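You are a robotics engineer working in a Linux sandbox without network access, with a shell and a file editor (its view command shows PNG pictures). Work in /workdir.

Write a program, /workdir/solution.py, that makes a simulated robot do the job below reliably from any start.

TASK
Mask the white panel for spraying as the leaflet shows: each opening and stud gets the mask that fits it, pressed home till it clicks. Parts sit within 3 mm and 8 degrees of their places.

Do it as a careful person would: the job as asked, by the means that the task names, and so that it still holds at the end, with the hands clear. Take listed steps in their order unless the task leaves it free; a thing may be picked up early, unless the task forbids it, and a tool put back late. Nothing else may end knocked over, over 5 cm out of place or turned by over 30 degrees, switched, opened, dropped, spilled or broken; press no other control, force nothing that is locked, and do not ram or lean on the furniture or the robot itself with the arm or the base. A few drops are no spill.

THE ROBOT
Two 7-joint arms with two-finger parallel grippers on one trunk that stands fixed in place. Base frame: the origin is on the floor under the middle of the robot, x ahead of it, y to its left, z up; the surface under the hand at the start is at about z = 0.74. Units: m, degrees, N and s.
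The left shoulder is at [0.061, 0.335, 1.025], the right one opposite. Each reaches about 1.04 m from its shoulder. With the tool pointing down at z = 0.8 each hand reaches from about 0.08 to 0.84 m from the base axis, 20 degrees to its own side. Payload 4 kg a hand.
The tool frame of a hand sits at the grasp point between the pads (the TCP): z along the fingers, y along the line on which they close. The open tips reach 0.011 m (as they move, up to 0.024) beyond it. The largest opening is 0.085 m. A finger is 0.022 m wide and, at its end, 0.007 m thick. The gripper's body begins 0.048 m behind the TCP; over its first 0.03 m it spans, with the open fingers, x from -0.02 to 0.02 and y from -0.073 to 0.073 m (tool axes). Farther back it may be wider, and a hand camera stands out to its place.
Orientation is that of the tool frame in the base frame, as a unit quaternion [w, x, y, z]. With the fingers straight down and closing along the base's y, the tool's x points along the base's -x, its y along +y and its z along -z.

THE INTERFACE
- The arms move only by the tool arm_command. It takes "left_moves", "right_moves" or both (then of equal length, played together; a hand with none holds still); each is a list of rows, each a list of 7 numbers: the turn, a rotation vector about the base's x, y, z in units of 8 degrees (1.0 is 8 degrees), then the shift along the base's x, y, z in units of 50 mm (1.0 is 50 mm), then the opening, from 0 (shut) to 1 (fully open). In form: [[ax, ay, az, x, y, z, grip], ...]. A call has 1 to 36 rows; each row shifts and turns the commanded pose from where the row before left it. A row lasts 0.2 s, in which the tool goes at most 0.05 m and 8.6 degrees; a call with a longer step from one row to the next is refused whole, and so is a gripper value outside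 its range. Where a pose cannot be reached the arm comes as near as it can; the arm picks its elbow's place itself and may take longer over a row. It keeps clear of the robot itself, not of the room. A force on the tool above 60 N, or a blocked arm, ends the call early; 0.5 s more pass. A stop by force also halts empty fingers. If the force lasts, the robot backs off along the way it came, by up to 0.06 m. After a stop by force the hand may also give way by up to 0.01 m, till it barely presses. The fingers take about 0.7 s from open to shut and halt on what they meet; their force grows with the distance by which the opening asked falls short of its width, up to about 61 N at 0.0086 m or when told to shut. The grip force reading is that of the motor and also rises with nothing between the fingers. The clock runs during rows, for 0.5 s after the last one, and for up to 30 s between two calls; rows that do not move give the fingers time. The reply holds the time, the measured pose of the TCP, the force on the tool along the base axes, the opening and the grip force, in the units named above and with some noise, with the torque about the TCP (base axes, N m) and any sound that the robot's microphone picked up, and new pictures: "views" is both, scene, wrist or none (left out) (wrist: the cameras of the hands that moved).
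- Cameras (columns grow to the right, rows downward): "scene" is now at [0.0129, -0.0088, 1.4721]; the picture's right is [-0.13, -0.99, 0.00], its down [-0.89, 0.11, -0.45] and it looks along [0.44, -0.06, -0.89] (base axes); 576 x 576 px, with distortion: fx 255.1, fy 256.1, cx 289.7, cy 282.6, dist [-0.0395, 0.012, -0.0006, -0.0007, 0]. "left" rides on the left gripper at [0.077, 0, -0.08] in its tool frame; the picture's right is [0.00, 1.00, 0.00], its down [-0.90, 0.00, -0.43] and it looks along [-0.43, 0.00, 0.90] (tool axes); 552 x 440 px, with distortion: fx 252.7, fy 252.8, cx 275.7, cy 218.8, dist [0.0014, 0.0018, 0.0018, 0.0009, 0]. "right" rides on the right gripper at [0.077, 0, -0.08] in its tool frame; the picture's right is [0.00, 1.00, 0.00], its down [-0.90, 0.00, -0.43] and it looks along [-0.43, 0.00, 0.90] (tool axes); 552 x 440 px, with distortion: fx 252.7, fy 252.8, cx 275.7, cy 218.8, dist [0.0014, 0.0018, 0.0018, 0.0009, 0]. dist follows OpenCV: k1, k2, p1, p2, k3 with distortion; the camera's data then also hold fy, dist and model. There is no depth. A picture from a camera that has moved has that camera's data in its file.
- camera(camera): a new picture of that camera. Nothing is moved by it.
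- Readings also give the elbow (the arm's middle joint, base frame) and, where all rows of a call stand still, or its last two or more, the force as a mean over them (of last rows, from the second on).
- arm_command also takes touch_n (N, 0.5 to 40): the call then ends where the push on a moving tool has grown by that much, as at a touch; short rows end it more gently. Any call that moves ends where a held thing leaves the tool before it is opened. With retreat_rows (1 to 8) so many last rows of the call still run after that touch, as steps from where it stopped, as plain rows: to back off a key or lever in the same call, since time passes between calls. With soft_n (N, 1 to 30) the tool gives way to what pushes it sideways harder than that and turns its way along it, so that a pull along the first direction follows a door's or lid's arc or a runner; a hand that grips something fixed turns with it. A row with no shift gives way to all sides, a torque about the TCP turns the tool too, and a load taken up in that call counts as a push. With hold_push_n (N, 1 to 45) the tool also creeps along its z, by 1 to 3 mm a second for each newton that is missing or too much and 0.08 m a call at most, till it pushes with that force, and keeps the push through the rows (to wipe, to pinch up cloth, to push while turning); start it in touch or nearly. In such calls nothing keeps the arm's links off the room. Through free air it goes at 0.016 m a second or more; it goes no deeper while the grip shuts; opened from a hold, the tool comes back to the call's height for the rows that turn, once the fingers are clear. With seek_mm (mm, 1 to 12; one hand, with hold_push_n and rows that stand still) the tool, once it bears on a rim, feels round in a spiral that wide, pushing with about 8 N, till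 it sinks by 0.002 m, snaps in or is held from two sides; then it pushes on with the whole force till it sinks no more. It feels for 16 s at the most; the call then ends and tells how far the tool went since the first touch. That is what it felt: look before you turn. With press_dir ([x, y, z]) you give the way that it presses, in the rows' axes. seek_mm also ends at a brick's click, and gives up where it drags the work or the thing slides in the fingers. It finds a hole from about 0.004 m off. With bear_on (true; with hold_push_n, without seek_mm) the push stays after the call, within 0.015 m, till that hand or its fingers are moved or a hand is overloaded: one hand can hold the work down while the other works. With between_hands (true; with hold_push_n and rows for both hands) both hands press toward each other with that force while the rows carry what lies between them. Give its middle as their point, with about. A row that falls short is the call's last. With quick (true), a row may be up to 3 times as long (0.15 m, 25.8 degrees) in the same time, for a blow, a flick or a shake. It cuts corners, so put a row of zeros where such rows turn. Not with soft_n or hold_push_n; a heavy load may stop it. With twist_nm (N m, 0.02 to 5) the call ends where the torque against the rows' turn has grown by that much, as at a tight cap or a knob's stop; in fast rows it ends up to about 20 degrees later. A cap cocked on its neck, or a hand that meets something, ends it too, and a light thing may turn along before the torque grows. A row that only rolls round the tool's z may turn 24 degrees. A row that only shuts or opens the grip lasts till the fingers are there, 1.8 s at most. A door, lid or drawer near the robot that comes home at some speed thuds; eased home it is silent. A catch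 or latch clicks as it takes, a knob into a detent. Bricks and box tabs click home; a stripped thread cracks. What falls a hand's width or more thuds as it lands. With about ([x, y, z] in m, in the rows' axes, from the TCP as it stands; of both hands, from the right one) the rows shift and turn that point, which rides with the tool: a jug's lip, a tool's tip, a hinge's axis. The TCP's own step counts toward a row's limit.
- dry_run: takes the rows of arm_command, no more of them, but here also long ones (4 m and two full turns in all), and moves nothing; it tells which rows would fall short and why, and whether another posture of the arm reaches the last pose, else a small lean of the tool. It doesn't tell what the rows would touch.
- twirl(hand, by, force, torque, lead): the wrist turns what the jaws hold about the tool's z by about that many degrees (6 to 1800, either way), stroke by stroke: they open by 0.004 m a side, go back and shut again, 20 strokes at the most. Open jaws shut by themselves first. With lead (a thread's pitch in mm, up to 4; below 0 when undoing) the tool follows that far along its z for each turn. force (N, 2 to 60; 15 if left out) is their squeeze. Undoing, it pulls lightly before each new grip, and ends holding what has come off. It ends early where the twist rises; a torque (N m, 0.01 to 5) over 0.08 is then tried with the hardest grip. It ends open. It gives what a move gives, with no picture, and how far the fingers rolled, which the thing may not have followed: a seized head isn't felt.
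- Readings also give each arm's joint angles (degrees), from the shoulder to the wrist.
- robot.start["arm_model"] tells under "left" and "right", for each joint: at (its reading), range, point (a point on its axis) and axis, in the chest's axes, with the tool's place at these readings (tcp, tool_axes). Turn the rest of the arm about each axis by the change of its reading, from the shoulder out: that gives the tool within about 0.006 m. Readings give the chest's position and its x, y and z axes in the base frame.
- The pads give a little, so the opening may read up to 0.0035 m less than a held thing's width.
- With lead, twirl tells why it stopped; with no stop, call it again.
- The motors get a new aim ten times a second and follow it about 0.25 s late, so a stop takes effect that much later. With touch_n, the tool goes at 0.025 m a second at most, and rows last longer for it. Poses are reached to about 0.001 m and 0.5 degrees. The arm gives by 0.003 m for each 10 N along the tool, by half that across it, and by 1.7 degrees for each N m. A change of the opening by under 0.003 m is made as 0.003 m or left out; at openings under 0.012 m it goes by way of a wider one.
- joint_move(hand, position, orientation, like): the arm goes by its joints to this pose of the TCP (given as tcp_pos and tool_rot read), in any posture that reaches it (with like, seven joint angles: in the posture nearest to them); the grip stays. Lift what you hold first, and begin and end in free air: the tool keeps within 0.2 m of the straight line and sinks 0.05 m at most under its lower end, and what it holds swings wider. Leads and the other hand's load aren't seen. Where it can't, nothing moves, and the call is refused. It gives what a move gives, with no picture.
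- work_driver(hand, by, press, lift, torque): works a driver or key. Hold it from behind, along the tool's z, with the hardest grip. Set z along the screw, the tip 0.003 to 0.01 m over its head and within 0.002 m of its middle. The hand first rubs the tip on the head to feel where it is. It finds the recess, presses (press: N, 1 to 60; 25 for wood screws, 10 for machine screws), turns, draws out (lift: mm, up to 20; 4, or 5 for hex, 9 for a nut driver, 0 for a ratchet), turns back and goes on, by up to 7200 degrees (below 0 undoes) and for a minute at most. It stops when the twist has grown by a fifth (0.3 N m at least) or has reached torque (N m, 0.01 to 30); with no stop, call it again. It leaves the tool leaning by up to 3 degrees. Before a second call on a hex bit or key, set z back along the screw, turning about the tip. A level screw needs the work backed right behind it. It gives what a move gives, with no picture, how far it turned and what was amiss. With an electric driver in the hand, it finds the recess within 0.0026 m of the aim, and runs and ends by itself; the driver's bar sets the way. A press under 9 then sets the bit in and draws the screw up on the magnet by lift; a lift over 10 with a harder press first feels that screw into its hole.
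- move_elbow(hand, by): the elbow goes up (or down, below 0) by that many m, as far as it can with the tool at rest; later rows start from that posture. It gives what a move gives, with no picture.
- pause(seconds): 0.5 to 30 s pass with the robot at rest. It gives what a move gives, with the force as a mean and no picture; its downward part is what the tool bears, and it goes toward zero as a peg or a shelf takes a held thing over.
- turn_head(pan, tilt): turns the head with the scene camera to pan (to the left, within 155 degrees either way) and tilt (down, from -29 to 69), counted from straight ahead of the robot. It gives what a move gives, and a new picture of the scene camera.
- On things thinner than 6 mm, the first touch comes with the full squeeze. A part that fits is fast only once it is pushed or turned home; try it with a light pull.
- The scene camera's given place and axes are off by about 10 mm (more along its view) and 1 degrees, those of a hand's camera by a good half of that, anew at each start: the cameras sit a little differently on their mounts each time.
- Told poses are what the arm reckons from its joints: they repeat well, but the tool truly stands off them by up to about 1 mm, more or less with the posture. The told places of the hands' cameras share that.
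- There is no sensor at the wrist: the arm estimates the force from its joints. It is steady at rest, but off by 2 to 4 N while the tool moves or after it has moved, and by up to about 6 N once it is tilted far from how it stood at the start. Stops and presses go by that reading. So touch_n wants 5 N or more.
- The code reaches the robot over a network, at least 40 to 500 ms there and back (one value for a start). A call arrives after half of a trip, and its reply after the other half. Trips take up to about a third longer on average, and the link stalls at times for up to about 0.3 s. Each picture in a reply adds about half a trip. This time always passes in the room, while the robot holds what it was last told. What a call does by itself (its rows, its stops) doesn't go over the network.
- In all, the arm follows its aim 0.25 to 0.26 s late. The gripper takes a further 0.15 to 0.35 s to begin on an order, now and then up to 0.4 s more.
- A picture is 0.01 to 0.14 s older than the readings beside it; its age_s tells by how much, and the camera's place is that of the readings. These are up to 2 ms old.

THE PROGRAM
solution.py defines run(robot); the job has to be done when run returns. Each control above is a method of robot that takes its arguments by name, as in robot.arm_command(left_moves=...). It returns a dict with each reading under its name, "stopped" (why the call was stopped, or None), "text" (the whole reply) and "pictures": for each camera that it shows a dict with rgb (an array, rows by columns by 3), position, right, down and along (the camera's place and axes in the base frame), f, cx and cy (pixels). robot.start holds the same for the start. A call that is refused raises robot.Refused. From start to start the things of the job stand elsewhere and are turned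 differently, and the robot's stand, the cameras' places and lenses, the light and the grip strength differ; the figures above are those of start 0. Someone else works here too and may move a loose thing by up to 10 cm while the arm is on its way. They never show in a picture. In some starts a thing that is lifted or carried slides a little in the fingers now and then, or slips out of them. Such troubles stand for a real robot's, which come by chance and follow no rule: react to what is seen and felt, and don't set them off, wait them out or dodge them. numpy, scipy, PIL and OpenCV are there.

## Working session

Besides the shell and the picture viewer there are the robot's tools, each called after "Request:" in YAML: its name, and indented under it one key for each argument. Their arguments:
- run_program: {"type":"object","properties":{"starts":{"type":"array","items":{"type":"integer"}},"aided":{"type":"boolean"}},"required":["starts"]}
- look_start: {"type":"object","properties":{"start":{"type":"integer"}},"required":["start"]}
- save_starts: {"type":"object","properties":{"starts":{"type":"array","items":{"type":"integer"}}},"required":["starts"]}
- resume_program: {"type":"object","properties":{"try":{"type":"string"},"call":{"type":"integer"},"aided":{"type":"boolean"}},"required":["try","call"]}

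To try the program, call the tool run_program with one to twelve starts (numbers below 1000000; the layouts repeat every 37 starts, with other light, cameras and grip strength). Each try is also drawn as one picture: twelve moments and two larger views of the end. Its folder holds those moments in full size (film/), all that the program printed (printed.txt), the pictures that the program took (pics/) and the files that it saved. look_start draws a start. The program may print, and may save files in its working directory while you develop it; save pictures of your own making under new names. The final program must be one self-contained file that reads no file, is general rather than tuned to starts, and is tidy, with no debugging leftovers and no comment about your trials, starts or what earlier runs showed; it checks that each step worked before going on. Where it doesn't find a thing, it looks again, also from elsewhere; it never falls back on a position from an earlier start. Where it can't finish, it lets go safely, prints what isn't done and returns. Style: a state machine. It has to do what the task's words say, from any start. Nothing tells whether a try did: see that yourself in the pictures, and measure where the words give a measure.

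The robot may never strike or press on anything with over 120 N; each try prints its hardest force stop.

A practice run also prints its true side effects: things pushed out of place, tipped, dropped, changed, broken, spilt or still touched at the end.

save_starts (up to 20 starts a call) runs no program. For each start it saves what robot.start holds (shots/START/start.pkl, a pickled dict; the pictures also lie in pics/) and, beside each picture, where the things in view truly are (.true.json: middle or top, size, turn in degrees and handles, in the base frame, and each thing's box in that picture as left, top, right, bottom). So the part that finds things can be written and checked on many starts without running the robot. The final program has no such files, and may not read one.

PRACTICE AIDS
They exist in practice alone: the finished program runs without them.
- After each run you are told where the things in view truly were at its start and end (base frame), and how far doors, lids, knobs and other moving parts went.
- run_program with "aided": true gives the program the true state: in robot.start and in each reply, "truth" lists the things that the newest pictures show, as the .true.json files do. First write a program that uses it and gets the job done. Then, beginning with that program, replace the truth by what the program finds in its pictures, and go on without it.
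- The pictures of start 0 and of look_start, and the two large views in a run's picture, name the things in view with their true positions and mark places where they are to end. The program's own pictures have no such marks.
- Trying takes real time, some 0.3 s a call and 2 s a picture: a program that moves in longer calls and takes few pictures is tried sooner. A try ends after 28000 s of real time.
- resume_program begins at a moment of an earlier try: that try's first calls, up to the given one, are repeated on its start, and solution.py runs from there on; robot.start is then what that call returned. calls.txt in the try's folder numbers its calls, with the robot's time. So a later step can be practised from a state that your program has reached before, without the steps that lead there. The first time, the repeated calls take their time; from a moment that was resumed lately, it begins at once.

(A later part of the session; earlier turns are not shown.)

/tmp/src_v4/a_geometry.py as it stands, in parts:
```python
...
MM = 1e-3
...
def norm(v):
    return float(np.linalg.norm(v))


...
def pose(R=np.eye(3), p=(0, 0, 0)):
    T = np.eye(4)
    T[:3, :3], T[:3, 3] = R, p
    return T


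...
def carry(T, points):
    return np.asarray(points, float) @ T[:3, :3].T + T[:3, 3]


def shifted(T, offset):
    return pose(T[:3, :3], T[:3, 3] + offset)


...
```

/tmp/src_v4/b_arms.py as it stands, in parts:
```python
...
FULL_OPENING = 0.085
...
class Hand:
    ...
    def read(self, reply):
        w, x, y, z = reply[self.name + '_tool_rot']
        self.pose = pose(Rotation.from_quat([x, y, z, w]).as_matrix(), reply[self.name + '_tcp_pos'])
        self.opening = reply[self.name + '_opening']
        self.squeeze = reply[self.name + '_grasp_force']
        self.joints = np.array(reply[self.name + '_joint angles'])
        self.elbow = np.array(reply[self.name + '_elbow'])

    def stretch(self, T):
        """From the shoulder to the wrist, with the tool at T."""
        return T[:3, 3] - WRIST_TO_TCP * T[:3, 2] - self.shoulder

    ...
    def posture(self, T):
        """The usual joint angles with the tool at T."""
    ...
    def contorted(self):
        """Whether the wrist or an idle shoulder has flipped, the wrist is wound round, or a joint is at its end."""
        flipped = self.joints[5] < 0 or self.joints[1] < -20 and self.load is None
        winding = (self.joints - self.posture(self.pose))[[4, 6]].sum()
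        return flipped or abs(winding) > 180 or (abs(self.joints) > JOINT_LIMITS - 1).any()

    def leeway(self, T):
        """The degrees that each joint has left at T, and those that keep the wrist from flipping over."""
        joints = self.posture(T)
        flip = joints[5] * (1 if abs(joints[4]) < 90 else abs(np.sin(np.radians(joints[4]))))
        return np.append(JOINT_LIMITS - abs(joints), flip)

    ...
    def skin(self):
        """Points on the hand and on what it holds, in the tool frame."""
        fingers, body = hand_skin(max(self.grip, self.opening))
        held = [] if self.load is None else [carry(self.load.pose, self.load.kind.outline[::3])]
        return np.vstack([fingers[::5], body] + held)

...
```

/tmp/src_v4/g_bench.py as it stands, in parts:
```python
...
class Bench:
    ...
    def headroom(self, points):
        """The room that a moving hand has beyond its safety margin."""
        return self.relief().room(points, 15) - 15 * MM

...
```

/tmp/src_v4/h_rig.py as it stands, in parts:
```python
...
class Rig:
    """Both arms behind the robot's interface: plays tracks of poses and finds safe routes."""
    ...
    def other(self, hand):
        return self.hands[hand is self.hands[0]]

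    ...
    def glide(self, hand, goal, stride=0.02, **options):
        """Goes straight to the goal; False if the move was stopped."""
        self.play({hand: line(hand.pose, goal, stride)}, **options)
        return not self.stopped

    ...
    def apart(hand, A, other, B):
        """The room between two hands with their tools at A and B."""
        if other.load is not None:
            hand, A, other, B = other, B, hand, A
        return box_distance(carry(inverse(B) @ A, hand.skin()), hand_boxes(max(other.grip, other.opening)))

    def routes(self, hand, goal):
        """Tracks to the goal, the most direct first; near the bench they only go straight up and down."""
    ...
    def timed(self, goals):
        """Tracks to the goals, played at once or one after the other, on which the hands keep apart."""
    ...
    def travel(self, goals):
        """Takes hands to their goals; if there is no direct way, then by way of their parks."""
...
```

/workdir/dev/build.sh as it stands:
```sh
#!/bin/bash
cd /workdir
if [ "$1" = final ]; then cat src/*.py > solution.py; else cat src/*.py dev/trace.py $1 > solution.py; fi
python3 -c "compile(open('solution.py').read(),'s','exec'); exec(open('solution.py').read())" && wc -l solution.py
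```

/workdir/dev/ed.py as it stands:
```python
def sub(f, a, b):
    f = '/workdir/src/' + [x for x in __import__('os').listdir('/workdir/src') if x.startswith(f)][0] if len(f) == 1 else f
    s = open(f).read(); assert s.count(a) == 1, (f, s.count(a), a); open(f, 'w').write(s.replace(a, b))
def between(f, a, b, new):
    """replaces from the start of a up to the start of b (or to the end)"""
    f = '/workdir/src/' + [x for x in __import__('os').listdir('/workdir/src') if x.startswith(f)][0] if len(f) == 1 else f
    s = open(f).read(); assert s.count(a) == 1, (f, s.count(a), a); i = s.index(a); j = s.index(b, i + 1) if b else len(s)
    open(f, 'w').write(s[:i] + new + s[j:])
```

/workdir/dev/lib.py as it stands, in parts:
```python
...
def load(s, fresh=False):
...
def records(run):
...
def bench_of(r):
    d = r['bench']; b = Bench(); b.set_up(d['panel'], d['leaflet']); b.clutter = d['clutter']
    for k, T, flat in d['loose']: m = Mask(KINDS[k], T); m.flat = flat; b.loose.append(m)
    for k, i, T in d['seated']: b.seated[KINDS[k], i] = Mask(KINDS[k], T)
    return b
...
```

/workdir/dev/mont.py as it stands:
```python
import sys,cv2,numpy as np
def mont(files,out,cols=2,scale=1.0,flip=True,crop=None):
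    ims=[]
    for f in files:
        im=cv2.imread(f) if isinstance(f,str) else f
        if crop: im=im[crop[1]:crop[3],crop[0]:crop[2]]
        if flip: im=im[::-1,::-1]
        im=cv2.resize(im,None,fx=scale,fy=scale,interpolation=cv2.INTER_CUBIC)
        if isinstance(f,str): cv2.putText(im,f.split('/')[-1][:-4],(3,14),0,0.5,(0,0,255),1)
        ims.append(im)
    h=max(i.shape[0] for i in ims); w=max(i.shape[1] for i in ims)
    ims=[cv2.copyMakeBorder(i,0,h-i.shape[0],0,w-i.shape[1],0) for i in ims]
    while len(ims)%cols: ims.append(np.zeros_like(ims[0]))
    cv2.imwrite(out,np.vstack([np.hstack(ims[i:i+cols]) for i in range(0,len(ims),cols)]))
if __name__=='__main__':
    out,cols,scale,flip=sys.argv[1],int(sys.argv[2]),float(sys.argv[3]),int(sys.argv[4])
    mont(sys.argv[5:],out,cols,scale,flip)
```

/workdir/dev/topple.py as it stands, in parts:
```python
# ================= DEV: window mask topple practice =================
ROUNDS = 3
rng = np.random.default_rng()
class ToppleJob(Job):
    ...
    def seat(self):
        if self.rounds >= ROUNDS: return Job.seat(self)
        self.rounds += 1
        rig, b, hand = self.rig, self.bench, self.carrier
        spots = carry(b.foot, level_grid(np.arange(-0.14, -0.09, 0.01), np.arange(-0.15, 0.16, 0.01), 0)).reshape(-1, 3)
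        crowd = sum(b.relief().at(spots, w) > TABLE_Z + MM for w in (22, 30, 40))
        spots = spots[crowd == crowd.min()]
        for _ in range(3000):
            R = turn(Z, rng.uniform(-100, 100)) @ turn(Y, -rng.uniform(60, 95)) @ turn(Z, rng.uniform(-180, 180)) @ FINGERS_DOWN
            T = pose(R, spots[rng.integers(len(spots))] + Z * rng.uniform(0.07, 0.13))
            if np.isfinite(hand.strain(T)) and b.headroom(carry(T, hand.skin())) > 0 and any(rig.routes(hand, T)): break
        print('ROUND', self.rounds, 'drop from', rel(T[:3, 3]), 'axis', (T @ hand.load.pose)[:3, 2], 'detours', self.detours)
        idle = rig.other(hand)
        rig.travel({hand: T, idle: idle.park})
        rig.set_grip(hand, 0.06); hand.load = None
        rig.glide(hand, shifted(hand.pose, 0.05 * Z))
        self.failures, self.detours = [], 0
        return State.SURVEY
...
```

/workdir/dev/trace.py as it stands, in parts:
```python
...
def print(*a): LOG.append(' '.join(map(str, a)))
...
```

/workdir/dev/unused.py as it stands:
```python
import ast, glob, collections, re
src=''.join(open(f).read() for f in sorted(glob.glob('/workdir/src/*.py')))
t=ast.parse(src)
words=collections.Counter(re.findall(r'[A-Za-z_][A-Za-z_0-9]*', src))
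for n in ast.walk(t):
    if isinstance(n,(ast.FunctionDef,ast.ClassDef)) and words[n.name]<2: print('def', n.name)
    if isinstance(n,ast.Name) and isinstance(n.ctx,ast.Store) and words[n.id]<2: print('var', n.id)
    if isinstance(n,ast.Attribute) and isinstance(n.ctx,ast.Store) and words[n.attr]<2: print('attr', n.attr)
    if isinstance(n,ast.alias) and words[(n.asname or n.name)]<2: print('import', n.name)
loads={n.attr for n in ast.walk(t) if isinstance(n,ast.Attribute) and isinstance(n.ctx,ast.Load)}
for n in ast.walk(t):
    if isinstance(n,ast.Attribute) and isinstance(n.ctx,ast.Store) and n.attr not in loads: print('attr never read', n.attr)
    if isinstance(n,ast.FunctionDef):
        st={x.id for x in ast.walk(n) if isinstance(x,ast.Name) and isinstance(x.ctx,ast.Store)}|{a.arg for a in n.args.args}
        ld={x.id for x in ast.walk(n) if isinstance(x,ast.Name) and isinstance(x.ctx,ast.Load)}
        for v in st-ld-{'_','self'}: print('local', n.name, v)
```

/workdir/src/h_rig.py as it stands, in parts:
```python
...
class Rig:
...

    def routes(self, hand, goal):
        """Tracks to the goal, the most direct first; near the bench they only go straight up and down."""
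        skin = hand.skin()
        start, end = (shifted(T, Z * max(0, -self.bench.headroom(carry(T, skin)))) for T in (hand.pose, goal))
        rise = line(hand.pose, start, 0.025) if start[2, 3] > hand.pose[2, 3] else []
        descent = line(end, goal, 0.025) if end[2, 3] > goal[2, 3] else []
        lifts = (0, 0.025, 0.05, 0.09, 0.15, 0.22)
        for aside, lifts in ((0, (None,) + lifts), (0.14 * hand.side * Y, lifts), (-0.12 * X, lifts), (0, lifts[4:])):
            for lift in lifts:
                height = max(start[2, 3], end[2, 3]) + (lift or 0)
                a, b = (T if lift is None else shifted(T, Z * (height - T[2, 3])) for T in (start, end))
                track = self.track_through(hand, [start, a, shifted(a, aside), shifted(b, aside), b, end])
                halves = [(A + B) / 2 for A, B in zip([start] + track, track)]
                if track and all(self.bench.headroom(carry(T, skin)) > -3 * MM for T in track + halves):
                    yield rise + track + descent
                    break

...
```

```bash
cd /workdir/dev; cat > stuck.py <<'EOF'
from lib import *
J=pickle.load(open('/workdir/runs/056_start390/joints.pkl','rb'))
for c,st,r in J[-26:-18]: print(c,st,r['left_tcp_pos'],r['left_joint angles'],r['right_tcp_pos'],r['right_joint angles'])
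R=records('056_start390'); b=bench_of(R[-1]); b.loose=[m for m in b.loose]
rig=Rig(FakeRobot,b)
for h in rig.hands:
    h.read(J[-1][2]); h.grip=FULL_OPENING
for h in rig.hands:
    print(h.name,h.pose[:3,2],'contorted',h.contorted(),'leeway',h.leeway(h.pose).round(),'posture',h.posture(h.pose).round(),'headroom',b.headroom(carry(h.pose,h.skin())),'routes park',len(list(rig.routes(h,h.park))), 'stay', len(list(rig.routes(h,h.pose))), norm(h.stretch(h.pose)))
print(rig.apart(rig.hands[0],rig.hands[0].pose,rig.hands[1],rig.hands[1].pose))
print(rig.timed({h:h.park for h in rig.hands}) is not None)
EOF
python stuck.py; tail -8 ../runs/056_start390/calls.txt | cut -c1-250
```

```text
66 hand_over [0.5266, -0.0205, 0.8571] [-9.3, 55.8, -31.1, 100.4, -64.3, 37.3, 43.1] [0.5236, -0.119, 0.873] [-39.3, 64.7, -55.1, 101.9, -20.4, 35.9, 100.9]
67 dispatch [0.5266, -0.0205, 0.8571] [-9.3, 55.8, -31.1, 100.4, -64.3, 37.3, 43.1] [0.5236, -0.1187, 0.8732] [-16.1, 49.6, -13.7, 102.8, -62.3, 58.5, 134.0]
68 dispatch [0.5042, -0.0998, 0.8505] [88.1, 84.7, 60.8, 48.7, 5.5, 82.2, -14.2] [0.3991, -0.3996, 0.9598] [-17.1, 11.5, -6.7, 111.0, 2.1, 57.8, 139.6]
69 dispatch [0.5043, -0.0998, 0.8505] [88.1, 84.7, 60.8, 48.7, 5.5, 82.1, -14.2] [0.3992, -0.3998, 0.9597] [-17.1, 11.5, -6.7, 111.0, 2.0, 57.8, 139.6]
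70 dispatch [0.5047, -0.1001, 0.9007] [88.8, 80.7, 63.1, 49.9, 6.1, 83.1, -10.3] [0.3992, -0.3998, 0.9597] [-17.1, 11.5, -6.7, 111.0, 2.0, 57.8, 139.6]
71 survey [0.5046, -0.1003, 0.9006] [77.3, 71.9, 22.2, 48.9, 42.9, 90.9, -27.8] [0.3992, -0.3998, 0.9598] [-17.1, 11.5, -6.7, 111.0, 2.0, 57.8, 139.6]
72 recover [0.5045, -0.1003, 0.9004] [77.4, 71.9, 22.3, 48.9, 42.9, 90.9, -27.7] [0.3992, -0.3998, 0.9597] [-17.1, 11.5, -6.7, 111.0, 2.0, 57.8, 139.6]
73 recover [0.5045, -0.1003, 0.9004] [77.4, 71.9, 22.3, 48.9, 42.9, 90.9, -27.7] [0.3992, -0.3998, 0.9597] [-17.1, 11.5, -6.7, 111.0, 2.0, 57.8, 139.6]
left [ 0.6829  0.6449 -0.3432] contorted False leeway [113.  54. 154.  97.  97.  10. 138. 107.] posture [ 62.  72. -21.  48.  78. 107. -37.] headroom 0.050688362142890867 routes park 4 stay 4 0.671990872257827
right [-0.0052 -0.0064 -1.    ] contorted False leeway [117. 107. 115.  34. 156.  56.  55.  61.] posture [-58.  19. -60. 111.  19.  61. 120.] headroom 0.19327406681714765 routes park 4 stay 4 0.4248792382192823
0.0
False
84 161.2 s arm_command
85 162.7 s arm_command
86 164.2 s arm_command
87 165.7 s arm_command
88 167.1 s arm_command
89 168.7 s arm_command
90 170.2 s arm_command
91 171.7 s arm_command
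```

View /workdir/runs/056_start390/film.png

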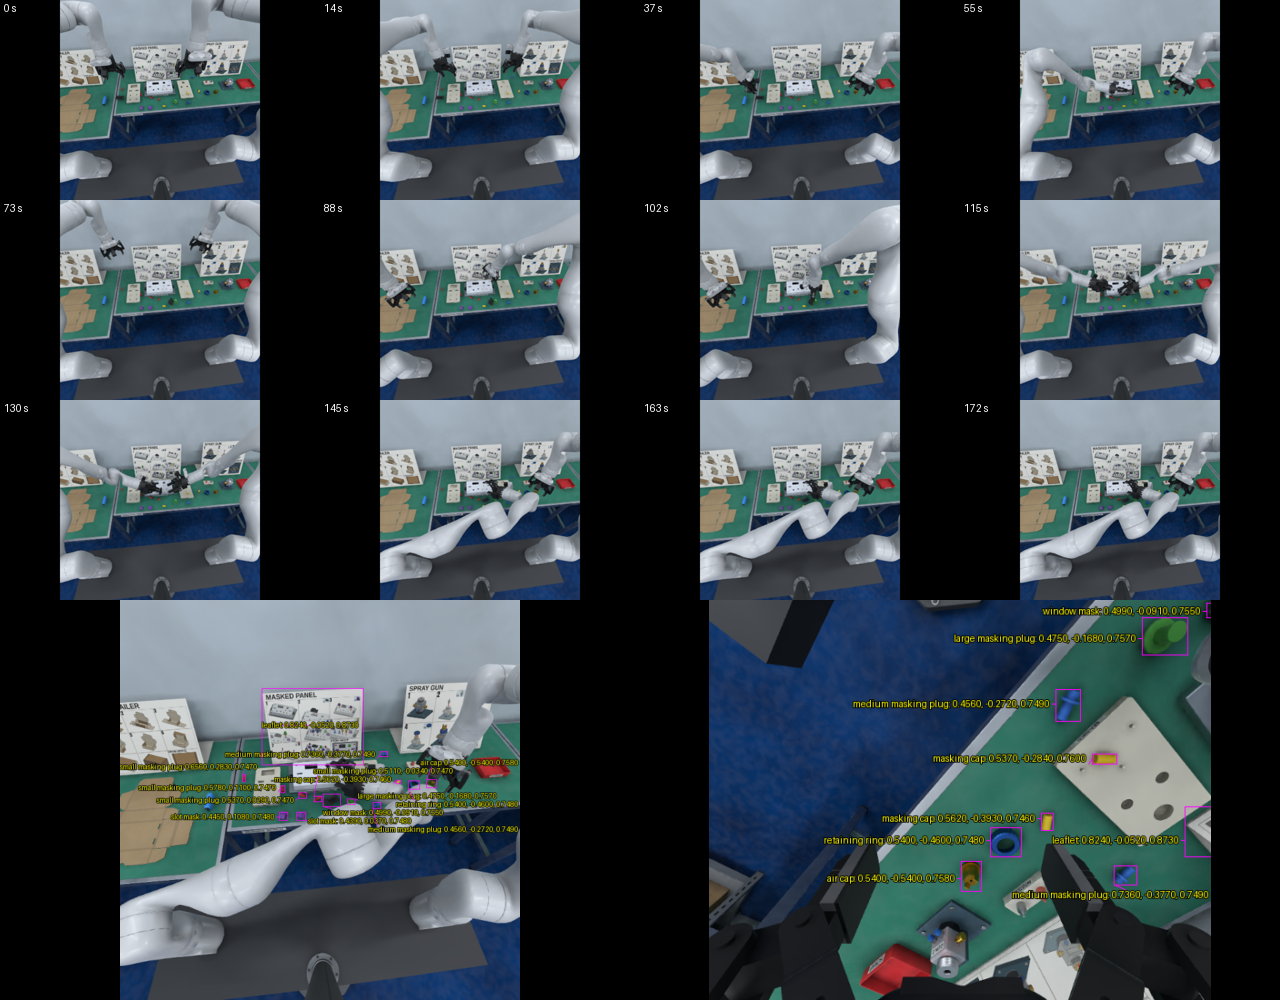

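```bash
cd /workdir/dev; python - <<'EOF'
from ed import *
sub('h', """    def routes(self, hand, goal):
""", """    def part(self):
        \"\"\"Gently draws one hand away if the two have come too near each other to find a route.\"\"\"
        def room(hand, T):
            return min(10 * MM, self.apart(hand, T, self.other(hand), self.other(hand).pose))

        if any(room(hand, hand.pose) < 4 * MM for hand in self.hands):
            moves = [(hand, shifted(hand.pose, 0.04 * way))
                     for hand in self.hands for way in (-hand.pose[:3, 2], Z, hand.side * Y)]
            self.glide(*max(moves, key=lambda move: room(*move)), touch_n=10)

    def routes(self, hand, goal):
""")
sub('j', """                hand.load = None
        rig.travel(""", """                hand.load = None
        rig.part()
        rig.travel(""")
EOF
cd ..; sed -i 's/^ROUNDS = 3/ROUNDS = 0/' dev/topple.py; dev/build.sh dev/topple.py; sed -n 68,73p runs/056_start390/calls.txt
```

```text
2361 solution.py
68 135.5 s arm_command
69 137.2 s arm_command
70 138.8 s arm_command
71 141.2 s move_elbow
72 143.2 s arm_command
73 144.7 s arm_command
```

Request:
resume_program:
  try: "056_start390"
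  call: 72
  aided: true

```text
start 390: the program ran to its end; ended at 234 s after 45 calls; force stops 0; side effects: none; picture: runs/057_start390/film.png
truly, at the start (base frame, m): window mask middle [0.56, 0.29, 0.755], turned 81.0 degrees; slot mask middle [0.439, 0.037, 0.748], turned 151.0 degrees; slot mask middle [0.445, 0.108, 0.748], turned -112.0 degrees; large masking plug middle [0.472, -0.167, 0.757], turned 61.0 degrees; medium masking plug middle [0.736, -0.377, 0.749], turned 89.0 degrees; medium masking plug middle [0.456, -0.272, 0.749], turned -65.0 degrees; masking cap middle [0.537, -0.284, 0.76], turned 111.0 degrees; masking cap middle [0.444, -0.072, 0.746], turned -103.0 degrees; masking cap middle [0.562, -0.393, 0.746], turned 131.0 degrees; small masking plug middle [0.578, 0.11, 0.747], turned -173.0 degrees; small masking plug middle [0.537, 0.029, 0.747], turned -125.0 degrees; small masking plug middle [0.511, -0.034, 0.747], turned -54.0 degrees; small masking plug middle [0.656, 0.283, 0.747], turned -174.0 degrees; sample cover middle [0.535, 0.41, 0.755], turned 0.0 degrees; brown mailer right inner wall middle [0.415, 0.493, 0.741], turned to 0.0 degrees (shut 90.0, open 0.0); brown mailer right wall top middle [0.415, 0.525, 0.741], turned to 0.0 degrees (shut 90.0, open 0.0)
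truly, at the end (base frame, m): window mask middle [0.661, -0.02, 0.79], turned 90.0 degrees; slot mask middle [0.439, 0.037, 0.748], turned 151.0 degrees; slot mask middle [0.445, 0.108, 0.748], turned -112.0 degrees; large masking plug middle [0.475, -0.168, 0.757], turned 46.0 degrees; medium masking plug middle [0.736, -0.377, 0.749], turned 89.0 degrees; medium masking plug middle [0.456, -0.272, 0.749], turned -65.0 degrees; masking cap middle [0.537, -0.284, 0.76], turned 111.0 degrees; masking cap middle [0.444, -0.072, 0.746], turned -103.0 degrees; masking cap middle [0.562, -0.393, 0.746], turned 131.0 degrees; small masking plug middle [0.578, 0.11, 0.747], turned -173.0 degrees; small masking plug middle [0.537, 0.029, 0.747], turned -125.0 degrees; small masking plug middle [0.511, -0.034, 0.747], turned -54.0 degrees; small masking plug middle [0.656, 0.283, 0.747], turned -174.0 degrees; brown mailer right inner wall middle [0.415, 0.493, 0.741], turned to 0.0 degrees (shut 90.0, open 0.0); sample cover middle [0.535, 0.41, 0.755], turned 0.0 degrees; brown mailer right wall top middle [0.415, 0.525, 0.741], turned to 0.0 degrees (shut 90.0, open 0.0)
truly, parts that move: brown mailer right inner wall turns from 90 (shut) to 0 (open) degrees: 0 at the start, 0 to 0 on the way, 0 at the end; brown mailer right wall top turns from 90 (shut) to 0 (open) degrees: 0 at the start, 0 to 0 on the way, 0 at the end
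```

```bash
cd /workdir; head -8 runs/057_start390/log.txt | cut -c1-140; dev/build.sh final; awk 'length>120' solution.py; python dev/unused.py 2>&1 | tail; python -m pyflakes solution.py 2>&1 | head; grep -n "print(\|open(\|truth\|pickle\|start [0-9]\|TODO" solution.py; sed -n 1,45p solution.py; grep -n "#" solution.py | cut -c1-150; cp solution.py dev/final_v5.py; cp -r src /tmp/src_v5; ls runs | sed 's/.*start//' | sort -n | uniq | tr '\n' ' '
```

```text
[0 0s] LOCATE 
locate: no clear way for the arms
[0 0s] RECOVER 
[3 149s] LOCATE 
    found b0.93 p0.90 p0.89 g0.93 b0.89 b0.89 y0.89 y0.89 y0.92 r0.87 r0.89 r0.86 r0.86 panel [624.7 -49.6]
[22 174s] PICK black [-126  -41   15] tilt 0 right cost 0.5 lean 0 pitch 0 w 11 gap 4.0 
    reg 175 [ 2.1 -1.2  0.   4.8 -0.8 -0.2]
    fit 0.96 d [-0.2  0.2  0.1] 0.0deg terr [-0.7  0.5 -0. ] 0
2198 solution.py
def survey
def choose
def dispatch
def hand_over
def seat
def press
def recover
def inspect
def give_up
def finish
python3.13: No module named pyflakes
1839:                print('%s: %s' % (state.name.lower().replace('_', ' '), trouble))
1846:                print('not done: %d x %s' % (len(self.bench.free_places(kind)), kind.name))
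import itertools
from collections import namedtuple
from contextlib import suppress
from enum import Enum, auto
from functools import lru_cache

import cv2
import numpy as np
from scipy.ndimage import binary_fill_holes, gaussian_filter1d, map_coordinates
from scipy.spatial import ConvexHull
from scipy.spatial.transform import Rotation

MM = 1e-3
X, Y, Z = np.eye(3)
TABLE_Z = 0.74


# ---------------------------------------------------------------- rigid motions

def norm(v):
    return float(np.linalg.norm(v))


def unit(v):
    return np.asarray(v, float) / norm(v)


def spin(rotvec):
    return cv2.Rodrigues(np.asarray(rotvec, float))[0]


def turn(axis, degrees):
    return spin(unit(axis) * np.radians(degrees))


def rotvec(R):
    return Rotation.from_matrix(R).as_rotvec()


def angle(a, b):
    return float(np.degrees(np.arccos(np.clip(unit(a) @ unit(b), -1, 1))))


def swing(a, b):
    """The shortest rotation that takes direction a to direction b."""
18:# ---------------------------------------------------------------- rigid motions
137:# ---------------------------------------------------------------- grippers and arms
322:# ---------------------------------------------------------------- cameras
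324:# Colours relative to the panel's white, with the least and the most light that each may get.
414:# ---------------------------------------------------------------- landmarks: the panel, the racks, the pads
599:# ---------------------------------------------------------------- the masks
700:# ---------------------------------------------------------------- fitting a mask to its silhouettes
959:# ---------------------------------------------------------------- the bench and what lies on it
961:# In mm from the middle of the panel's foot: plate, panel, clamps, racks, rack pegs, the neighbour's nozzle stand.
969:# The rack's pocket for the window mask, which is wide enough for a small mask to lie in.
1189:# ---------------------------------------------------------------- commanding the arms
1306:        # An arm that bears down gives way outwards, so it is sent a little inwards.
1432:# ---------------------------------------------------------------- planning: grips, seatings, meetings, viewpoints
1439:# The gap between a pad and the mask, the gap between a finger and other things (both in mm), and their cost.
1790:# ---------------------------------------------------------------- the job
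1792:# Looks at the bench: the target (x, y) and the eye (x, y, z) from the panel's foot, and the hand's yaw.
1793:# They are given for the left hand and mirrored for the right one.
1856:    # -- looking
1946:    # -- getting a mask
2015:            # The full squeeze can shoot a mask out of a shallow pinch.
2087:    # -- putting it in
2156:    # -- mishaps and the end
0 1 2 3 4 5 6 7 8 9 10 11 12 13 14 15 16 17 18 19 20 21 22 23 24 25 26 27 28 29 30 31 32 33 34 35 36 37 42 43 44 45 46 50 51 52 56 60 79 81 88 91 97 125 134 165 171 208 370 371 372 373 374 375 376 377 378 379 380 381 382 383 384 385 386 387 388 389 390 391 392 394 395 
```

```bash
cd /workdir; python - <<'EOF'
f='src/a_geometry.py'; s=open(f).read()
open(f,'w').write('''"""Masks the white panel for spraying, in the leaflet's order.

The hand cameras are calibrated on the panel, and the masks are found by fitting their shapes to the pictures. Each is
taken up, passed to the other hand if its handle isn't free, lined up over its place and pressed home till it clicks.
"""

'''+s)
EOF
dev/build.sh final; awk 'length>120' solution.py; cp solution.py dev/final_v5.py; md5sum solution.py
```

```text
2204 solution.py
ddac0f61f4559c5bfdd6e72fb56e41a7  solution.py
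```

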